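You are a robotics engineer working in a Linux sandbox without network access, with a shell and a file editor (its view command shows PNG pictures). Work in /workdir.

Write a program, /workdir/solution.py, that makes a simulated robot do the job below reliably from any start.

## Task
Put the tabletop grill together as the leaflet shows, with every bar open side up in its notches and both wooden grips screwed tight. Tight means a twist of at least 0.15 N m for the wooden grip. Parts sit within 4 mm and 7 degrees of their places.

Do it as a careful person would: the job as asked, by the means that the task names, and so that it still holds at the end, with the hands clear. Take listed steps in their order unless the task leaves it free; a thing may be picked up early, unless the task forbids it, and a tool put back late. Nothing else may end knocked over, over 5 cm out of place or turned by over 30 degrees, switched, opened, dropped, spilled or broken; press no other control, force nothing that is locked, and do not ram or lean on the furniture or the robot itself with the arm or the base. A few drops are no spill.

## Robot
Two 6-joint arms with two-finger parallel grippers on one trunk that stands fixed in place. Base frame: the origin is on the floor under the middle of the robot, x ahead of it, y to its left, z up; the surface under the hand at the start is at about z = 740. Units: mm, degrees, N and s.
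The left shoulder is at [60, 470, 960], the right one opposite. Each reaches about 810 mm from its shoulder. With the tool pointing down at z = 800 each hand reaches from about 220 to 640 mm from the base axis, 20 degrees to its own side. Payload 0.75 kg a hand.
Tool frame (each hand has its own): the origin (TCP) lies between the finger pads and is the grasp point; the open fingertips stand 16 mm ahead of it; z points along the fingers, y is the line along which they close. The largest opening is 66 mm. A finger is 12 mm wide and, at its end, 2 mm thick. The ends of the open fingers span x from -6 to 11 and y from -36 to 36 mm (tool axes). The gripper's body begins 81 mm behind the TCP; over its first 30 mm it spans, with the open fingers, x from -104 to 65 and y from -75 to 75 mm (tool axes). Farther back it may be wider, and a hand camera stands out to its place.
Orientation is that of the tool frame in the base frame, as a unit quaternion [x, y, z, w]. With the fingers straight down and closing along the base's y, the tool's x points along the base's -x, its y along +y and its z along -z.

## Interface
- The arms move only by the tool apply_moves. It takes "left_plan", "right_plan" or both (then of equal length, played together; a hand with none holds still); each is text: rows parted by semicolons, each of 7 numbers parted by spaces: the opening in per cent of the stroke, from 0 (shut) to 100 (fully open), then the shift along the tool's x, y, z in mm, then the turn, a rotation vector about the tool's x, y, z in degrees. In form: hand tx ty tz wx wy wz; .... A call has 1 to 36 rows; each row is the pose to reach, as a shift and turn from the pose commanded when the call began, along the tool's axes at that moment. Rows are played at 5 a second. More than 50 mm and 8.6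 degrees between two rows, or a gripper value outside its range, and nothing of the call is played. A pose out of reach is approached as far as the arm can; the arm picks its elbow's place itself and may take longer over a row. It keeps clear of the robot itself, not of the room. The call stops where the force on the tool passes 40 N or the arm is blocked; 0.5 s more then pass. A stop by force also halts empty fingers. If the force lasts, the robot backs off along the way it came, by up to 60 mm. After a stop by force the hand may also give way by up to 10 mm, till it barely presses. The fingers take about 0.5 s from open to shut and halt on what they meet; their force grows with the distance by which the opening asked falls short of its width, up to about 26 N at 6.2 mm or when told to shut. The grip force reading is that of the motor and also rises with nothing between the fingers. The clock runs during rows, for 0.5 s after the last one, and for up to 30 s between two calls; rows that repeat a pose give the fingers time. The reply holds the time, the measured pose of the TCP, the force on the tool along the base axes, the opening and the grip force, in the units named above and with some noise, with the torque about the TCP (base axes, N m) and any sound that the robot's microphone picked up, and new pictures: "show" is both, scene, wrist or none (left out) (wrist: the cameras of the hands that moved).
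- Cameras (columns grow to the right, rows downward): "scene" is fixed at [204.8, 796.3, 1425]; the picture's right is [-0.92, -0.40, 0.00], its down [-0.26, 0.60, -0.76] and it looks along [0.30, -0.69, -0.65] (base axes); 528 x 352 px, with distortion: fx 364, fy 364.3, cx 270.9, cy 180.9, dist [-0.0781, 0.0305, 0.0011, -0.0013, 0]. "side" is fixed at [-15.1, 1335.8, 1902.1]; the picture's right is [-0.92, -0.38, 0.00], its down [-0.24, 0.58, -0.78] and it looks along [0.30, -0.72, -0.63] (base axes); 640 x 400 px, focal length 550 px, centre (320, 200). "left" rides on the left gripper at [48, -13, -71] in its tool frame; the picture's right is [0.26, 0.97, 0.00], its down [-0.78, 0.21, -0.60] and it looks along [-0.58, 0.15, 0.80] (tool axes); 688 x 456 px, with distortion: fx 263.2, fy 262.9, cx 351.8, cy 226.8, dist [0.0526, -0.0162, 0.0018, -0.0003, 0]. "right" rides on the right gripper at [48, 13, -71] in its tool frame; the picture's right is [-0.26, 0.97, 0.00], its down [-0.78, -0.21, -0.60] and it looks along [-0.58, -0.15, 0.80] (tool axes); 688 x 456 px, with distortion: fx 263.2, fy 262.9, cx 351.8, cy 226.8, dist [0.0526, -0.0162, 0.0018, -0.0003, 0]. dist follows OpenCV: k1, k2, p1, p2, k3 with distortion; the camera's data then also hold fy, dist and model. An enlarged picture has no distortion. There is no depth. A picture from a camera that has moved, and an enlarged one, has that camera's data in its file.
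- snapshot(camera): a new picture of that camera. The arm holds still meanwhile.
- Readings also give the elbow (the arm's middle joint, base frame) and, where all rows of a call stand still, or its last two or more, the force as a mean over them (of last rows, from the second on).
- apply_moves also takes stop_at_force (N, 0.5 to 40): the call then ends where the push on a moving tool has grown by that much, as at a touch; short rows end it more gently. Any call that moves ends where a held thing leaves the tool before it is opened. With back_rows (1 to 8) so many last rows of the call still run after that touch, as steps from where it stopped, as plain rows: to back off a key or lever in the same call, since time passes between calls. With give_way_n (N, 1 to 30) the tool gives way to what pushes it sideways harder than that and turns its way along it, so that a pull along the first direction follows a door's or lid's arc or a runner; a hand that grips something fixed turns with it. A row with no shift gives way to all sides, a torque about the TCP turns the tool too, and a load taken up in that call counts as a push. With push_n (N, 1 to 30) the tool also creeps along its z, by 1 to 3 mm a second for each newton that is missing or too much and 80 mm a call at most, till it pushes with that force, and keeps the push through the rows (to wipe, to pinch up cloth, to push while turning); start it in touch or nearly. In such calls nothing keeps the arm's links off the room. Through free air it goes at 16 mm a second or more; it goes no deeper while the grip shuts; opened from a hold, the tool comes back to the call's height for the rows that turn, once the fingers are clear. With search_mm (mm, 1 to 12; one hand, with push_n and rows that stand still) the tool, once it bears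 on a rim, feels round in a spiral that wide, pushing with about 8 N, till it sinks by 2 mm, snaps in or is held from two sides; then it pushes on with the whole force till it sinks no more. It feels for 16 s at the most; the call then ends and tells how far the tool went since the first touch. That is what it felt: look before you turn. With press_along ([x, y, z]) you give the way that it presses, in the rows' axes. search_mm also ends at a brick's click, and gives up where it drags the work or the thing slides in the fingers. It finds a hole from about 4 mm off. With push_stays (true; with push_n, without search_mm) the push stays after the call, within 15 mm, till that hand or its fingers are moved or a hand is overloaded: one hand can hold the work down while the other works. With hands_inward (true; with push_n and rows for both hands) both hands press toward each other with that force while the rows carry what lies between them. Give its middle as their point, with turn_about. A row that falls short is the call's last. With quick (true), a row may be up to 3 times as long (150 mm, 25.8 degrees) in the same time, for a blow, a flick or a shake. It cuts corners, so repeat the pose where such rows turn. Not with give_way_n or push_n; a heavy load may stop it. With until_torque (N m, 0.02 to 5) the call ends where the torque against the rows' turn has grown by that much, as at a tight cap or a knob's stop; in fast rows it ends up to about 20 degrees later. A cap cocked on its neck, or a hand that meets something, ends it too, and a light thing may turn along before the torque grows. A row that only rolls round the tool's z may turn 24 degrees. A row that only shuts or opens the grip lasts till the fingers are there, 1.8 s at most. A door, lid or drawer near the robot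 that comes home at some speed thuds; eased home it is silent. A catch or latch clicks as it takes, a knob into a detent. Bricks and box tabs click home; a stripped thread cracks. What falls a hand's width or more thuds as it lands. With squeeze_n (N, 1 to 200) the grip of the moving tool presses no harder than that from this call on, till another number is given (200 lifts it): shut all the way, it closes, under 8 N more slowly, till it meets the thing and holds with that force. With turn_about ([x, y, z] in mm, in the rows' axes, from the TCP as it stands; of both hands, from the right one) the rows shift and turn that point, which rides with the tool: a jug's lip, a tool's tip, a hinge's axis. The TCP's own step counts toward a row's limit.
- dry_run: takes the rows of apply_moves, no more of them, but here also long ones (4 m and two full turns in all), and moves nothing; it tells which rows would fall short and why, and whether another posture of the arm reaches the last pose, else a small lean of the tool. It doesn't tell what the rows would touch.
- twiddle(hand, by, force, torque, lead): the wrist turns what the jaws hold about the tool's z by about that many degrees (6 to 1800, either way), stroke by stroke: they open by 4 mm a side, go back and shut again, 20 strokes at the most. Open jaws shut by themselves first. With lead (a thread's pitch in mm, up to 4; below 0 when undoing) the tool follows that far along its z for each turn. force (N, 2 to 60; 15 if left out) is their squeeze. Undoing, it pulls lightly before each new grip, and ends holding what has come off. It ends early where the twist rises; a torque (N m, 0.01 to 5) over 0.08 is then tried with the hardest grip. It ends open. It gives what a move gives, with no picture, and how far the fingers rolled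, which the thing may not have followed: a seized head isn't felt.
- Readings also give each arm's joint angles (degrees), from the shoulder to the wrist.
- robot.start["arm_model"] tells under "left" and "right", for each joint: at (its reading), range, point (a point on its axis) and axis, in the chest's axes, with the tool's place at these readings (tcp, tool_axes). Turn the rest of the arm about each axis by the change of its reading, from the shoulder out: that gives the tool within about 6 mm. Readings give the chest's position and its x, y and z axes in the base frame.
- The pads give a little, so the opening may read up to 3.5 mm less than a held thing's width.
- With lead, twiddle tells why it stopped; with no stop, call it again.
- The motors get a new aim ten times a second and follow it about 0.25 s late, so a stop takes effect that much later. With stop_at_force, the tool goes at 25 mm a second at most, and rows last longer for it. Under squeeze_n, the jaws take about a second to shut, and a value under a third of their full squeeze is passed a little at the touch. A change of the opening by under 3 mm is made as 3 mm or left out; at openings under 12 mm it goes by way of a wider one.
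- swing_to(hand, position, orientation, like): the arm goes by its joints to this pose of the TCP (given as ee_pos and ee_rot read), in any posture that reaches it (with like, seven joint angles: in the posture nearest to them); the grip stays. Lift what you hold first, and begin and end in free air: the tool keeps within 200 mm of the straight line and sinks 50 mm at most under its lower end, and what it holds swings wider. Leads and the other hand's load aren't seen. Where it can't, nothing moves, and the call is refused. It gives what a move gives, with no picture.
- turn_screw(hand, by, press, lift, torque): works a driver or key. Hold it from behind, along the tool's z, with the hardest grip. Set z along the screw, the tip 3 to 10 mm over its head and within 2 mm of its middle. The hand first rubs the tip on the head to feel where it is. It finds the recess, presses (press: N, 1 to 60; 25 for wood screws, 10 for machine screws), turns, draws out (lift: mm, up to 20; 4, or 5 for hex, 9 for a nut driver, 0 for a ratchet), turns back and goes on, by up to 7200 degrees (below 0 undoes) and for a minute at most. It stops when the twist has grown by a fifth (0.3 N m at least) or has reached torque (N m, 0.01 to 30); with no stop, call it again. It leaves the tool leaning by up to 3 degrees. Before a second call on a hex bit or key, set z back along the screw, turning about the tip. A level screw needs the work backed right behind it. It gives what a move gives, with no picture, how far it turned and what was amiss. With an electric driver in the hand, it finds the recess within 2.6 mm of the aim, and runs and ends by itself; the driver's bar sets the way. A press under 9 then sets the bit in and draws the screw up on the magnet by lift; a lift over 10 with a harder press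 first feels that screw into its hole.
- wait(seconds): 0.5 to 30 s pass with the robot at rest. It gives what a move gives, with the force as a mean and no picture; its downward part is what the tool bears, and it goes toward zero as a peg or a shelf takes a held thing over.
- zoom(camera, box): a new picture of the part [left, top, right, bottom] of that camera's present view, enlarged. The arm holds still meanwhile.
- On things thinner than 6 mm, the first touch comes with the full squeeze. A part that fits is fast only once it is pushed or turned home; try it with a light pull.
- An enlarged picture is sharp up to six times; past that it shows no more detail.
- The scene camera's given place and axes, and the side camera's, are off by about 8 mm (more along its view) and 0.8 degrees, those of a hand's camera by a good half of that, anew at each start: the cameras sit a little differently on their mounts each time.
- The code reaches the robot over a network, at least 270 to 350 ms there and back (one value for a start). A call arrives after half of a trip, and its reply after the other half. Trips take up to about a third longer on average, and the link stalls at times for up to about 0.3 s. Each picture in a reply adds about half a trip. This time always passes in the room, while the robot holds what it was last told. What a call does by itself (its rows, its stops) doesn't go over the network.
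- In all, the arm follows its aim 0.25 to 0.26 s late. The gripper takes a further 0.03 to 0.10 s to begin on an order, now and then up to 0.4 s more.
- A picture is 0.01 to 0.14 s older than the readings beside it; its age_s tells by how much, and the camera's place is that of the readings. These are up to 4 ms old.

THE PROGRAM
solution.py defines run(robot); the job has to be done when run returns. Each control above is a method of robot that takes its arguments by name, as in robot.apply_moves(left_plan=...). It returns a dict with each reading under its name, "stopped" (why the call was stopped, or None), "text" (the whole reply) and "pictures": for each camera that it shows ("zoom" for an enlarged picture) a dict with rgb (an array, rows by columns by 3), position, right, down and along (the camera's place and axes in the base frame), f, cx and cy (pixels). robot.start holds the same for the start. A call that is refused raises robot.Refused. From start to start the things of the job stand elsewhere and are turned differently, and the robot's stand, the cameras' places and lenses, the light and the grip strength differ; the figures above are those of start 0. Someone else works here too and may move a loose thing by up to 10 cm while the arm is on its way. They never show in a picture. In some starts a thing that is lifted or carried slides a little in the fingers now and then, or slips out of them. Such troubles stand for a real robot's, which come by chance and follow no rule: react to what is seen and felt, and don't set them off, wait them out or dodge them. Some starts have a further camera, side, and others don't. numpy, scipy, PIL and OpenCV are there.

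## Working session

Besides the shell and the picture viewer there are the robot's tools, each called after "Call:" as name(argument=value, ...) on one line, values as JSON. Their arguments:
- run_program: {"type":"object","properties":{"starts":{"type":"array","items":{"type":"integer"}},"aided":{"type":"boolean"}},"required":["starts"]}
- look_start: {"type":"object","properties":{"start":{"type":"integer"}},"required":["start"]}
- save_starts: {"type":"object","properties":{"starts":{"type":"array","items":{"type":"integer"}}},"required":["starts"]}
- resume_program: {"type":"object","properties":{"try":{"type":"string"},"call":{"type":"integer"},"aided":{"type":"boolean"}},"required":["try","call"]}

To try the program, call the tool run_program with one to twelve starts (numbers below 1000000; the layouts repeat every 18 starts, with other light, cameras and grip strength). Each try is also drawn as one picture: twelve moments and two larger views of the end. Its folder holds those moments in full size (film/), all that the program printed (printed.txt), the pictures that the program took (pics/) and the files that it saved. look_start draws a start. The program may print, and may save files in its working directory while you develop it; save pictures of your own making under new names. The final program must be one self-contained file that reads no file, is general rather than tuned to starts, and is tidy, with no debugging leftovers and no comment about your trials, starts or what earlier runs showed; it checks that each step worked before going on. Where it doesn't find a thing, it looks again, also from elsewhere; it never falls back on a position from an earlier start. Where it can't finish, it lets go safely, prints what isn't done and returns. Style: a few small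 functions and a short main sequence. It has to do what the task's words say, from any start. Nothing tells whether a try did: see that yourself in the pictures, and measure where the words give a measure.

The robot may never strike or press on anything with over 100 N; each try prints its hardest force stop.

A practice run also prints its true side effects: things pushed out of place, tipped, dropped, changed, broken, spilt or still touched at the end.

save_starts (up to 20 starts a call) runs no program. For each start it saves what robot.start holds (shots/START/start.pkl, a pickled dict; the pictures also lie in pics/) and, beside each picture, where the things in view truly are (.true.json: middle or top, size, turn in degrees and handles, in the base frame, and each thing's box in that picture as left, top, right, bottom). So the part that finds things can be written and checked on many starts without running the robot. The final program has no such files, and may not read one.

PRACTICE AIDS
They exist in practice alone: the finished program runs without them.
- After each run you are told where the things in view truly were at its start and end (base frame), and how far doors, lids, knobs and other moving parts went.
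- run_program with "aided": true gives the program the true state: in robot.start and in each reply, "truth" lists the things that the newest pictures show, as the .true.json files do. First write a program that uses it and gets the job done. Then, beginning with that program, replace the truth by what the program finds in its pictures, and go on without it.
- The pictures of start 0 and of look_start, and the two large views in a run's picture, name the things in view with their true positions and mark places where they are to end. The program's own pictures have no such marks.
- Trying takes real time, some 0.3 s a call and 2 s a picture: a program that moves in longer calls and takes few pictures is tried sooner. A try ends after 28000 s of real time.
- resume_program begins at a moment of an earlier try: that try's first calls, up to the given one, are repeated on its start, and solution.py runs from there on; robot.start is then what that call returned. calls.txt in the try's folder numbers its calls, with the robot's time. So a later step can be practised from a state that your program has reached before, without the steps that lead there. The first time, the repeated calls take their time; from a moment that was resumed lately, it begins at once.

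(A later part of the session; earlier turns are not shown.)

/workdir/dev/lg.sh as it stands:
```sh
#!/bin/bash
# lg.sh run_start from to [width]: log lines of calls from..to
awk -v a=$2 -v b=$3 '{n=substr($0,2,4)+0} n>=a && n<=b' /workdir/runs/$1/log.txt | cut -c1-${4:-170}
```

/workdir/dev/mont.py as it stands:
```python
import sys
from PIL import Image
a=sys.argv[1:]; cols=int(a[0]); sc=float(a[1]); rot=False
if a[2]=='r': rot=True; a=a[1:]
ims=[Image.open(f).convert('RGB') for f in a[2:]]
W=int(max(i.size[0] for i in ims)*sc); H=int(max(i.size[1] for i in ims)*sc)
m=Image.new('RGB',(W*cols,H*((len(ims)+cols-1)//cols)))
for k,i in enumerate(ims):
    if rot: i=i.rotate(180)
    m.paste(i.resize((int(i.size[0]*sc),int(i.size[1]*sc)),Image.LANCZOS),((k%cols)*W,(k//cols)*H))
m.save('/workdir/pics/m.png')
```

Call:
run_program(starts=[90,93,94,96,99,104,105,106])

```text
start 90: the program ran to its end; ended at 1424 s after 801 calls; force stops 0; side effects: none; picture: runs/027_start90/film.png
truly, at the start (base frame, mm): grill firebox middle [519.0, 34.0, 787.0], turned -177.0 degrees; grill bar middle [562.0, 484.0, 761.0], turned -105.0 degrees; grill bar middle [554.0, 455.0, 761.0], turned -105.0 degrees; grill bar middle [546.0, 426.0, 761.0], turned -105.0 degrees; grill bar middle [538.0, 397.0, 761.0], turned -105.0 degrees; grill bar middle [530.0, 368.0, 761.0], turned -105.0 degrees; grill bar middle [522.0, 339.0, 761.0], turned -105.0 degrees; grill bar middle [514.0, 310.0, 761.0], turned -105.0 degrees; notched bearer middle [517.0, -157.0, 766.0], turned -6.0 degrees; notched bearer middle [513.0, -195.0, 766.0], turned -6.0 degrees; grease gutter middle [509.0, -237.0, 756.0], turned -6.0 degrees; coal pan middle [441.0, -309.0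, 767.0], turned -6.0 degrees; grease cup middle [569.0, -317.0, 765.0], turned -96.0 degrees; wooden grip middle [628.0, -298.0, 773.0], turned -96.0 degrees; wooden grip middle [623.0, -348.0, 773.0], turned -96.0 degrees; grill parts board middle [507.0, -251.0, 750.0], turned -96.0 degrees
truly, at the end (base frame, mm): grill firebox middle [421.0, 88.0, 787.0], turned -107.0 degrees; grill bar middle [420.0, 27.0, 845.0], turned -107.0 degrees; grill bar middle [430.0, 55.0, 845.0], turned -107.0 degrees; grill bar middle [465.0, 170.0, 845.0], turned -107.0 degrees; grill bar middle [457.0, 141.0, 845.0], turned -107.0 degrees; grill bar middle [447.0, 113.0, 845.0], turned -107.0 degrees; grill bar middle [439.0, 84.0, 845.0], turned -107.0 degrees; grill bar middle [412.0, -2.0, 845.0], turned -107.0 degrees; notched bearer middle [486.0, 70.0, 830.0], turned 73.0 degrees; notched bearer middle [390.0, 99.0, 830.0], turned 73.0 degrees; grease gutter middle [354.0, 108.0, 826.0], turned -107.0 degrees; coal pan middle [438.0, 85.0, 808.0], turned -107.0 degrees; grease cup middle [346.0, 112.0, 776.0], turned -55.0 degrees; wooden grip middle [372.0, -72.0, 784.0], turned 29.0 degrees; wooden grip middle [469.0, 249.0, 784.0], turned -120.0 degrees; grill bar board middle [538.0, 399.0, 751.0], turned -105.0 degrees
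The grill is put together.

start 93: the program ran to its end; ended at 1859 s after 976 calls; force stops 0; side effects: none; picture: runs/027_start93/film.png
truly, at the start (base frame, mm): grill firebox middle [616.0, 85.0, 787.0], turned -90.0 degrees; grill bar middle [500.0, 546.0, 755.0], turned 69.0 degrees; grill bar middle [523.0, 483.0, 761.0], turned -97.0 degrees; grill bar middle [520.0, 453.0, 761.0], turned -97.0 degrees; grill bar middle [516.0, 424.0, 761.0], turned -97.0 degrees; grill bar middle [513.0, 394.0, 761.0], turned -97.0 degrees; grill bar middle [509.0, 364.0, 761.0], turned -97.0 degrees; grill bar middle [506.0, 334.0, 761.0], turned -97.0 degrees; notched bearer middle [542.0, -154.0, 766.0], turned -2.0 degrees; notched bearer middle [540.0, -192.0, 766.0], turned -2.0 degrees; grease gutter middle [539.0, -234.0, 756.0], turned -2.0 degrees; coal pan middle [463.0, -353.0, 767.0], turned 139.0 degrees; grease cup middle [604.0, -310.0, 765.0], turned -92.0 degrees; wooden grip middle [724.0, -276.0, 754.0], turned 169.0 degrees; wooden grip middle [661.0, -337.0, 773.0], turned -92.0 degrees; grill bar board middle [516.0, 424.0, 751.0], turned -97.0 degrees
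truly, at the end (base frame, mm): grill firebox middle [437.0, 72.0, 787.0], turned -94.0 degrees; grill bar middle [458.0, 130.0, 846.0], turned -93.0 degrees; grill bar middle [455.0, 70.0, 846.0], turned -93.0 degrees; grill bar middle [452.0, 40.0, 846.0], turned 87.0 degrees; grill bar middle [452.0, 10.0, 846.0], turned -93.0 degrees; grill bar middle [448.0, -20.0, 846.0], turned -93.0 degrees; grill bar middle [514.0, 301.0, 750.0], turned 85.0 degrees; grill bar middle [456.0, 100.0, 846.0], turned -93.0 degrees; notched bearer middle [505.0, 67.0, 830.0], turned 86.0 degrees; notched bearer middle [404.0, 73.0, 831.0], turned 86.0 degrees; grease gutter middle [366.0, 77.0, 826.0], turned 86.0 degrees; coal pan middle [455.0, 72.0, 808.0], turned 86.0 degrees; grease cup middle [359.0, 78.0, 776.0], turned -45.0 degrees; wooden grip middle [426.0, -96.0, 784.0], turned -162.0 degrees; wooden grip middle [448.0, 240.0, 784.0], turned -36.0 degrees; grill bar board middle [516.0, 424.0, 751.0], turned -97.0 degrees
A step failed: stopped in row 5 (left hand): the held thing left the tool; the commanded pose is now the measured one
A step failed: stopped in row 7 (left hand): the held thing left the tool; the commanded pose is now the measured one
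A step failed: no bar can be brought to its place
A step failed: no bar can be brought to its place
A step failed: no bar can be brought to its place
A step failed: no bar can be brought to its place
A step failed: no bar can be brought to its place
A step failed: no bar can be brought to its place
Not done: bar

start 94: the program ran to its end; ended at 1537 s after 824 calls; force stops 0; side effects: none; picture: runs/027_start94/film.png
truly, at the start (base frame, mm): grill firebox middle [412.0, 11.0, 787.0], turned -24.0 degrees; grill bar middle [446.0, 430.0, 761.0], turned -119.0 degrees; grill bar middle [432.0, 404.0, 761.0], turned -119.0 degrees; grill bar middle [417.0, 377.0, 761.0], turned -119.0 degrees; grill bar middle [403.0, 351.0, 761.0], turned -119.0 degrees; grill bar middle [388.0, 325.0, 761.0], turned -119.0 degrees; grill bar middle [374.0, 298.0, 761.0], turned -119.0 degrees; grill bar middle [360.0, 272.0, 761.0], turned -119.0 degrees; notched bearer middle [400.0, -201.0, 766.0], turned 0.0 degrees; notched bearer middle [400.0, -239.0, 766.0], turned 0.0 degrees; grease gutter middle [400.0, -281.0, 756.0], turned 0.0 degrees; coal pan middle [346.0, -403.0, 767.0], turned 98.0 degrees; grease cup middle [439.0, -341.0, 765.0], turned 19.0 degrees; wooden grip middle [544.0, -323.0, 762.0], turned -116.0 degrees; wooden grip middle [525.0, -380.0, 773.0], turned -90.0 degrees; grill parts board middle [400.0, -295.0, 750.0], turned -90.0 degrees
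truly, at the end (base frame, mm): grill firebox middle [382.0, 29.0, 787.0], turned -54.0 degrees; grill bar middle [378.0, 64.0, 845.0], turned -54.0 degrees; grill bar middle [396.0, 39.0, 845.0], turned -54.0 degrees; grill bar middle [361.0, 88.0, 845.0], turned -54.0 degrees; grill bar middle [344.0, 113.0, 845.0], turned 126.0 degrees; grill bar middle [414.0, 15.0, 845.0], turned 126.0 degrees; grill bar middle [450.0, -33.0, 845.0], turned -54.0 degrees; grill bar middle [430.0, -10.0, 845.0], turned -54.0 degrees; notched bearer middle [437.0, 69.0, 830.0], turned -54.0 degrees; notched bearer middle [356.0, 11.0, 830.0], turned -54.0 degrees; grease gutter middle [325.0, -13.0, 826.0], turned -55.0 degrees; coal pan middle [398.0, 40.0, 808.0], turned -54.0 degrees; grease cup middle [319.0, -16.0, 776.0], turned 43.0 degrees; wooden grip middle [284.0, 166.0, 784.0], turned -40.0 degrees; wooden grip middle [480.0, -108.0, 784.0], turned -96.0 degrees; grill bar board middle [403.0, 351.0, 751.0], turned -119.0 degrees
The grill is put together.

start 96: the program ran to its end; ended at 1815 s after 991 calls; force stops 0; side effects: none; picture: runs/027_start96/film.png
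truly, at the start (base frame, mm): grill firebox middle [428.0, -60.0, 787.0], turned 6.0 degrees; grill bar middle [328.0, 393.0, 761.0], turned -93.0 degrees; grill bar middle [326.0, 363.0, 761.0], turned -93.0 degrees; grill bar middle [325.0, 333.0, 761.0], turned -93.0 degrees; grill bar middle [323.0, 303.0, 761.0], turned -93.0 degrees; grill bar middle [322.0, 273.0, 761.0], turned -93.0 degrees; grill bar middle [320.0, 243.0, 761.0], turned -93.0 degrees; grill bar middle [318.0, 213.0, 761.0], turned -93.0 degrees; notched bearer middle [410.0, -258.0, 766.0], turned -2.0 degrees; notched bearer middle [409.0, -296.0, 766.0], turned -2.0 degrees; grease gutter middle [408.0, -338.0, 756.0], turned -2.0 degrees; coal pan middle [345.0, -414.0, 767.0], turned -2.0 degrees; grease cup middle [473.0, -414.0, 765.0], turned -92.0 degrees; wooden grip middle [531.0, -391.0, 773.0], turned -92.0 degrees; wooden grip middle [529.0, -441.0, 773.0], turned -92.0 degrees; grill parts board middle [407.0, -352.0, 750.0], turned -92.0 degrees
truly, at the end (base frame, mm): grill firebox middle [403.0, -34.0, 787.0], turned -43.0 degrees; grill bar middle [482.0, -82.0, 846.0], turned 138.0 degrees; grill bar middle [416.0, -21.0, 846.0], turned 138.0 degrees; grill bar middle [438.0, -42.0, 846.0], turned 138.0 degrees; grill bar middle [460.0, -61.0, 846.0], turned -42.0 degrees; grill bar middle [393.0, -1.0, 846.0], turned -42.0 degrees; grill bar middle [372.0, 19.0, 846.0], turned 138.0 degrees; grill bar middle [349.0, 39.0, 846.0], turned 138.0 degrees; notched bearer middle [449.0, 16.0, 830.0], turned 137.0 degrees; notched bearer middle [381.0, -59.0, 831.0], turned 137.0 degrees; grease gutter middle [357.0, -86.0, 826.0], turned -43.0 degrees; coal pan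 middle [415.0, -20.0, 808.0], turned -43.0 degrees; grease cup middle [350.0, -91.0, 776.0], turned -65.0 degrees; wooden grip middle [279.0, 80.0, 784.0], turned -141.0 degrees; wooden grip middle [527.0, -147.0, 784.0], turned -143.0 degrees; grill parts board middle [408.0, -353.0, 750.0], turned -92.0 degrees
A step failed: stopped in row 6 (left hand): the held thing left the tool; the commanded pose is now the measured one
A step failed: stopped in row 8 (right hand): the held thing left the tool; the commanded pose is now the measured one
The grill is put together.

start 99: the program ran to its end; ended at 1533 s after 750 calls; force stops 0; side effects: none; picture: runs/027_start99/film.png
truly, at the start (base frame, mm): grill firebox middle [415.0, -10.0, 787.0], turned -90.0 degrees; grill bar middle [499.0, 453.0, 746.0], turned -78.0 degrees; grill bar middle [454.0, 375.0, 761.0], turned -87.0 degrees; grill bar middle [456.0, 345.0, 761.0], turned -87.0 degrees; grill bar middle [458.0, 315.0, 761.0], turned -87.0 degrees; grill bar middle [460.0, 285.0, 761.0], turned -87.0 degrees; grill bar middle [462.0, 255.0, 761.0], turned -87.0 degrees; grill bar middle [464.0, 225.0, 761.0], turned -87.0 degrees; notched bearer middle [395.0, -257.0, 766.0], turned -2.0 degrees; notched bearer middle [394.0, -295.0, 766.0], turned -2.0 degrees; grease gutter middle [392.0, -337.0, 756.0], turned -2.0 degrees; coal pan middle [330.0, -413.0, 767.0], turned -2.0 degrees; grease cup middle [458.0, -413.0, 765.0], turned -92.0 degrees; wooden grip middle [516.0, -390.0, 773.0], turned -92.0 degrees; wooden grip middle [514.0, -440.0, 773.0], turned -92.0 degrees; grill parts board middle [392.0, -351.0, 750.0], turned -92.0 degrees
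truly, at the end (base frame, mm): grill firebox middle [414.0, -10.0, 787.0], turned -90.0 degrees; grill bar middle [431.0, 81.0, 846.0], turned 91.0 degrees; grill bar middle [432.0, -99.0, 846.0], turned 91.0 degrees; grill bar middle [433.0, -69.0, 846.0], turned -89.0 degrees; grill bar middle [432.0, -9.0, 846.0], turned 91.0 degrees; grill bar middle [432.0, -39.0, 846.0], turned 91.0 degrees; grill bar middle [432.0, 51.0, 846.0], turned -89.0 degrees; grill bar middle [431.0, 21.0, 846.0], turned -89.0 degrees; notched bearer middle [482.0, -8.0, 830.0], turned 90.0 degrees; notched bearer middle [381.0, -10.0, 831.0], turned 90.0 degrees; grease gutter middle [344.0, -9.0, 826.0], turned -90.0 degrees; coal pan middle [432.0, -8.0, 808.0], turned -90.0 degrees; grease cup middle [336.0, -9.0, 776.0], turned 78.0 degrees; wooden grip middle [413.0, 158.0, 784.0], turned -45.0 degrees; wooden grip middle [415.0, -178.0, 784.0], turned 4.0 degrees; grill parts board middle [392.0, -352.0, 750.0], turned -92.0 degrees
A step failed: stopped in row 5 (left hand): the held thing left the tool; the commanded pose is now the measured one
A step failed: the fingers shut to 10.0 mm on the bar
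A step failed: the fingers have slid off the wooden grip
The grill is put together.

start 104: the program ran to its end; ended at 1768 s after 980 calls; force stops 0; side effects: none; picture: runs/027_start104/film.png
truly, at the start (base frame, mm): grill firebox middle [465.0, -132.0, 787.0], turned -178.0 degrees; grill bar middle [436.0, 325.0, 761.0], turned -113.0 degrees; grill bar middle [424.0, 297.0, 761.0], turned -113.0 degrees; grill bar middle [412.0, 270.0, 761.0], turned -113.0 degrees; grill bar middle [401.0, 242.0, 761.0], turned -113.0 degrees; grill bar middle [389.0, 215.0, 761.0], turned -113.0 degrees; grill bar middle [377.0, 187.0, 761.0], turned -113.0 degrees; grill bar middle [365.0, 159.0, 761.0], turned -113.0 degrees; notched bearer middle [473.0, -294.0, 766.0], turned -4.0 degrees; notched bearer middle [470.0, -332.0, 766.0], turned -4.0 degrees; grease gutter middle [467.0, -374.0, 756.0], turned -4.0 degrees; coal pan middle [402.0, -448.0, 767.0], turned -4.0 degrees; grease cup middle [522.0, -432.0, 765.0], turned 153.0 degrees; wooden grip middle [589.0, -432.0, 773.0], turned -94.0 degrees; wooden grip middle [513.0, -492.0, 762.0], turned -97.0 degrees; grill bar board middle [401.0, 242.0, 751.0], turned -113.0 degrees
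truly, at the end (base frame, mm): grill firebox middle [415.0, -63.0, 787.0], turned 139.0 degrees; grill bar middle [472.0, -135.0, 846.0], turned 139.0 degrees; grill bar middle [449.0, -116.0, 846.0], turned 139.0 degrees; grill bar middle [404.0, -76.0, 846.0], turned 139.0 degrees; grill bar middle [426.0, -96.0, 846.0], turned 139.0 degrees; grill bar middle [335.0, -18.0, 846.0], turned 139.0 degrees; grill bar middle [381.0, -57.0, 846.0], turned 139.0 degrees; grill bar middle [358.0, -37.0, 846.0], turned 139.0 degrees; notched bearer middle [370.0, -114.0, 830.0], turned -41.0 degrees; notched bearer middle [437.0, -39.0, 830.0], turned -41.0 degrees; grease gutter middle [462.0, -10.0, 826.0], turned 139.0 degrees; coal pan middle [404.0, -75.0, 808.0], turned -41.0 degrees; grease cup middle [466.0, -5.0, 776.0], turned -79.0 degrees; wooden grip middle [541.0, -174.0, 784.0], turned 176.0 degrees; wooden grip middle [288.0, 48.0, 784.0], turned 2.0 degrees; grill parts board middle [465.0, -389.0, 750.0], turned -94.0 degrees
The grill is put together.

start 105: the program ran to its end; ended at 1591 s after 854 calls; force stops 0; side effects: none; picture: runs/027_start105/film.png
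truly, at the start (base frame, mm): grill firebox middle [465.0, -10.0, 787.0], turned -90.0 degrees; grill bar middle [555.0, 444.0, 752.0], turned 91.0 degrees; grill bar middle [458.0, 397.0, 761.0], turned -99.0 degrees; grill bar middle [453.0, 367.0, 761.0], turned -99.0 degrees; grill bar middle [448.0, 337.0, 761.0], turned -99.0 degrees; grill bar middle [444.0, 308.0, 761.0], turned -99.0 degrees; grill bar middle [439.0, 278.0, 761.0], turned -99.0 degrees; grill bar middle [435.0, 249.0, 761.0], turned -99.0 degrees; notched bearer middle [443.0, -257.0, 766.0], turned 3.0 degrees; notched bearer middle [445.0, -295.0, 766.0], turned 3.0 degrees; grease gutter middle [447.0, -337.0, 756.0], turned 3.0 degrees; coal pan middle [360.0, -444.0, 767.0], turned 177.0 degrees; grease cup middle [518.0, -408.0, 765.0], turned -87.0 degrees; wooden grip middle [574.0, -380.0, 773.0], turned -87.0 degrees; wooden grip middle [576.0, -475.0, 756.0], turned 172.0 degrees; grill bar board middle [448.0, 337.0, 751.0], turned -99.0 degrees
truly, at the end (base frame, mm): grill firebox middle [420.0, 0.0, 787.0], turned -104.0 degrees; grill bar middle [430.0, -33.0, 845.0], turned 76.0 degrees; grill bar middle [446.0, 25.0, 845.0], turned 76.0 degrees; grill bar middle [439.0, -4.0, 845.0], turned 76.0 degrees; grill bar middle [452.0, 55.0, 845.0], turned -104.0 degrees; grill bar middle [461.0, 83.0, 845.0], turned -104.0 degrees; grill bar middle [424.0, -62.0, 845.0], turned 76.0 degrees; grill bar middle [416.0, -91.0, 845.0], turned -104.0 degrees; notched bearer middle [486.0, -16.0, 830.0], turned 76.0 degrees; notched bearer middle [389.0, 9.0, 830.0], turned 76.0 degrees; grease gutter middle [352.0, 18.0, 826.0], turned 75.0 degrees; coal pan middle [438.0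, -3.0, 808.0], turned 76.0 degrees; grease cup middle [345.0, 20.0, 776.0], turned -100.0 degrees; wooden grip middle [462.0, 163.0, 784.0], turned -97.0 degrees; wooden grip middle [379.0, -163.0, 784.0], turned 21.0 degrees; grill parts board middle [447.0, -352.0, 750.0], turned -87.0 degrees
A step failed: stopped in row 6 (right hand): the held thing left the tool; the commanded pose is now the measured one
A step failed: no room for the grasp
The grill is put together.

start 106: the program ran to its end; ended at 1317 s after 684 calls; force stops 0; side effects: none; picture: runs/027_start106/film.png
truly, at the start (base frame, mm): grill firebox middle [422.0, 34.0, 787.0], turned -88.0 degrees; grill bar middle [434.0, 468.0, 761.0], turned -96.0 degrees; grill bar middle [431.0, 438.0, 761.0], turned -96.0 degrees; grill bar middle [428.0, 408.0, 761.0], turned -96.0 degrees; grill bar middle [425.0, 378.0, 761.0], turned -96.0 degrees; grill bar middle [422.0, 348.0, 761.0], turned -96.0 degrees; grill bar middle [419.0, 318.0, 761.0], turned -96.0 degrees; grill bar middle [416.0, 288.0, 761.0], turned -96.0 degrees; notched bearer middle [400.0, -201.0, 766.0], turned 0.0 degrees; notched bearer middle [400.0, -239.0, 766.0], turned 0.0 degrees; grease gutter middle [400.0, -281.0, 756.0], turned 0.0 degrees; coal pan middle [301.0, -395.0, 767.0], turned -16.0 degrees; grease cup middle [469.0, -373.0, 765.0], turned 127.0 degrees; wooden grip middle [525.0, -330.0, 773.0], turned -90.0 degrees; wooden grip middle [511.0, -527.0, 754.0], turned 81.0 degrees; grill parts board middle [400.0, -295.0, 750.0], turned -90.0 degrees
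truly, at the end (base frame, mm): grill firebox middle [422.0, 35.0, 787.0], turned -88.0 degrees; grill bar middle [442.0, -25.0, 845.0], turned 92.0 degrees; grill bar middle [438.0, 125.0, 845.0], turned -88.0 degrees; grill bar middle [438.0, 95.0, 845.0], turned -88.0 degrees; grill bar middle [442.0, 5.0, 845.0], turned 92.0 degrees; grill bar middle [440.0, 35.0, 845.0], turned 92.0 degrees; grill bar middle [439.0, 65.0, 845.0], turned -88.0 degrees; grill bar middle [442.0, -55.0, 845.0], turned -88.0 degrees; notched bearer middle [389.0, 34.0, 830.0], turned 91.0 degrees; notched bearer middle [489.0, 36.0, 830.0], turned -88.0 degrees; grease gutter middle [350.0, 33.0, 826.0], turned -88.0 degrees; coal pan middle [439.0, 36.0, 808.0], turned -88.0 degrees; grease cup middle [344.0, 33.0, 776.0], turned 114.0 degrees; wooden grip middle [417.0, 203.0, 784.0], turned -56.0 degrees; wooden grip middle [426.0, -133.0, 784.0], turned 147.0 degrees; grill bar board middle [425.0, 380.0, 751.0], turned -95.0 degrees
The grill is put together.
```

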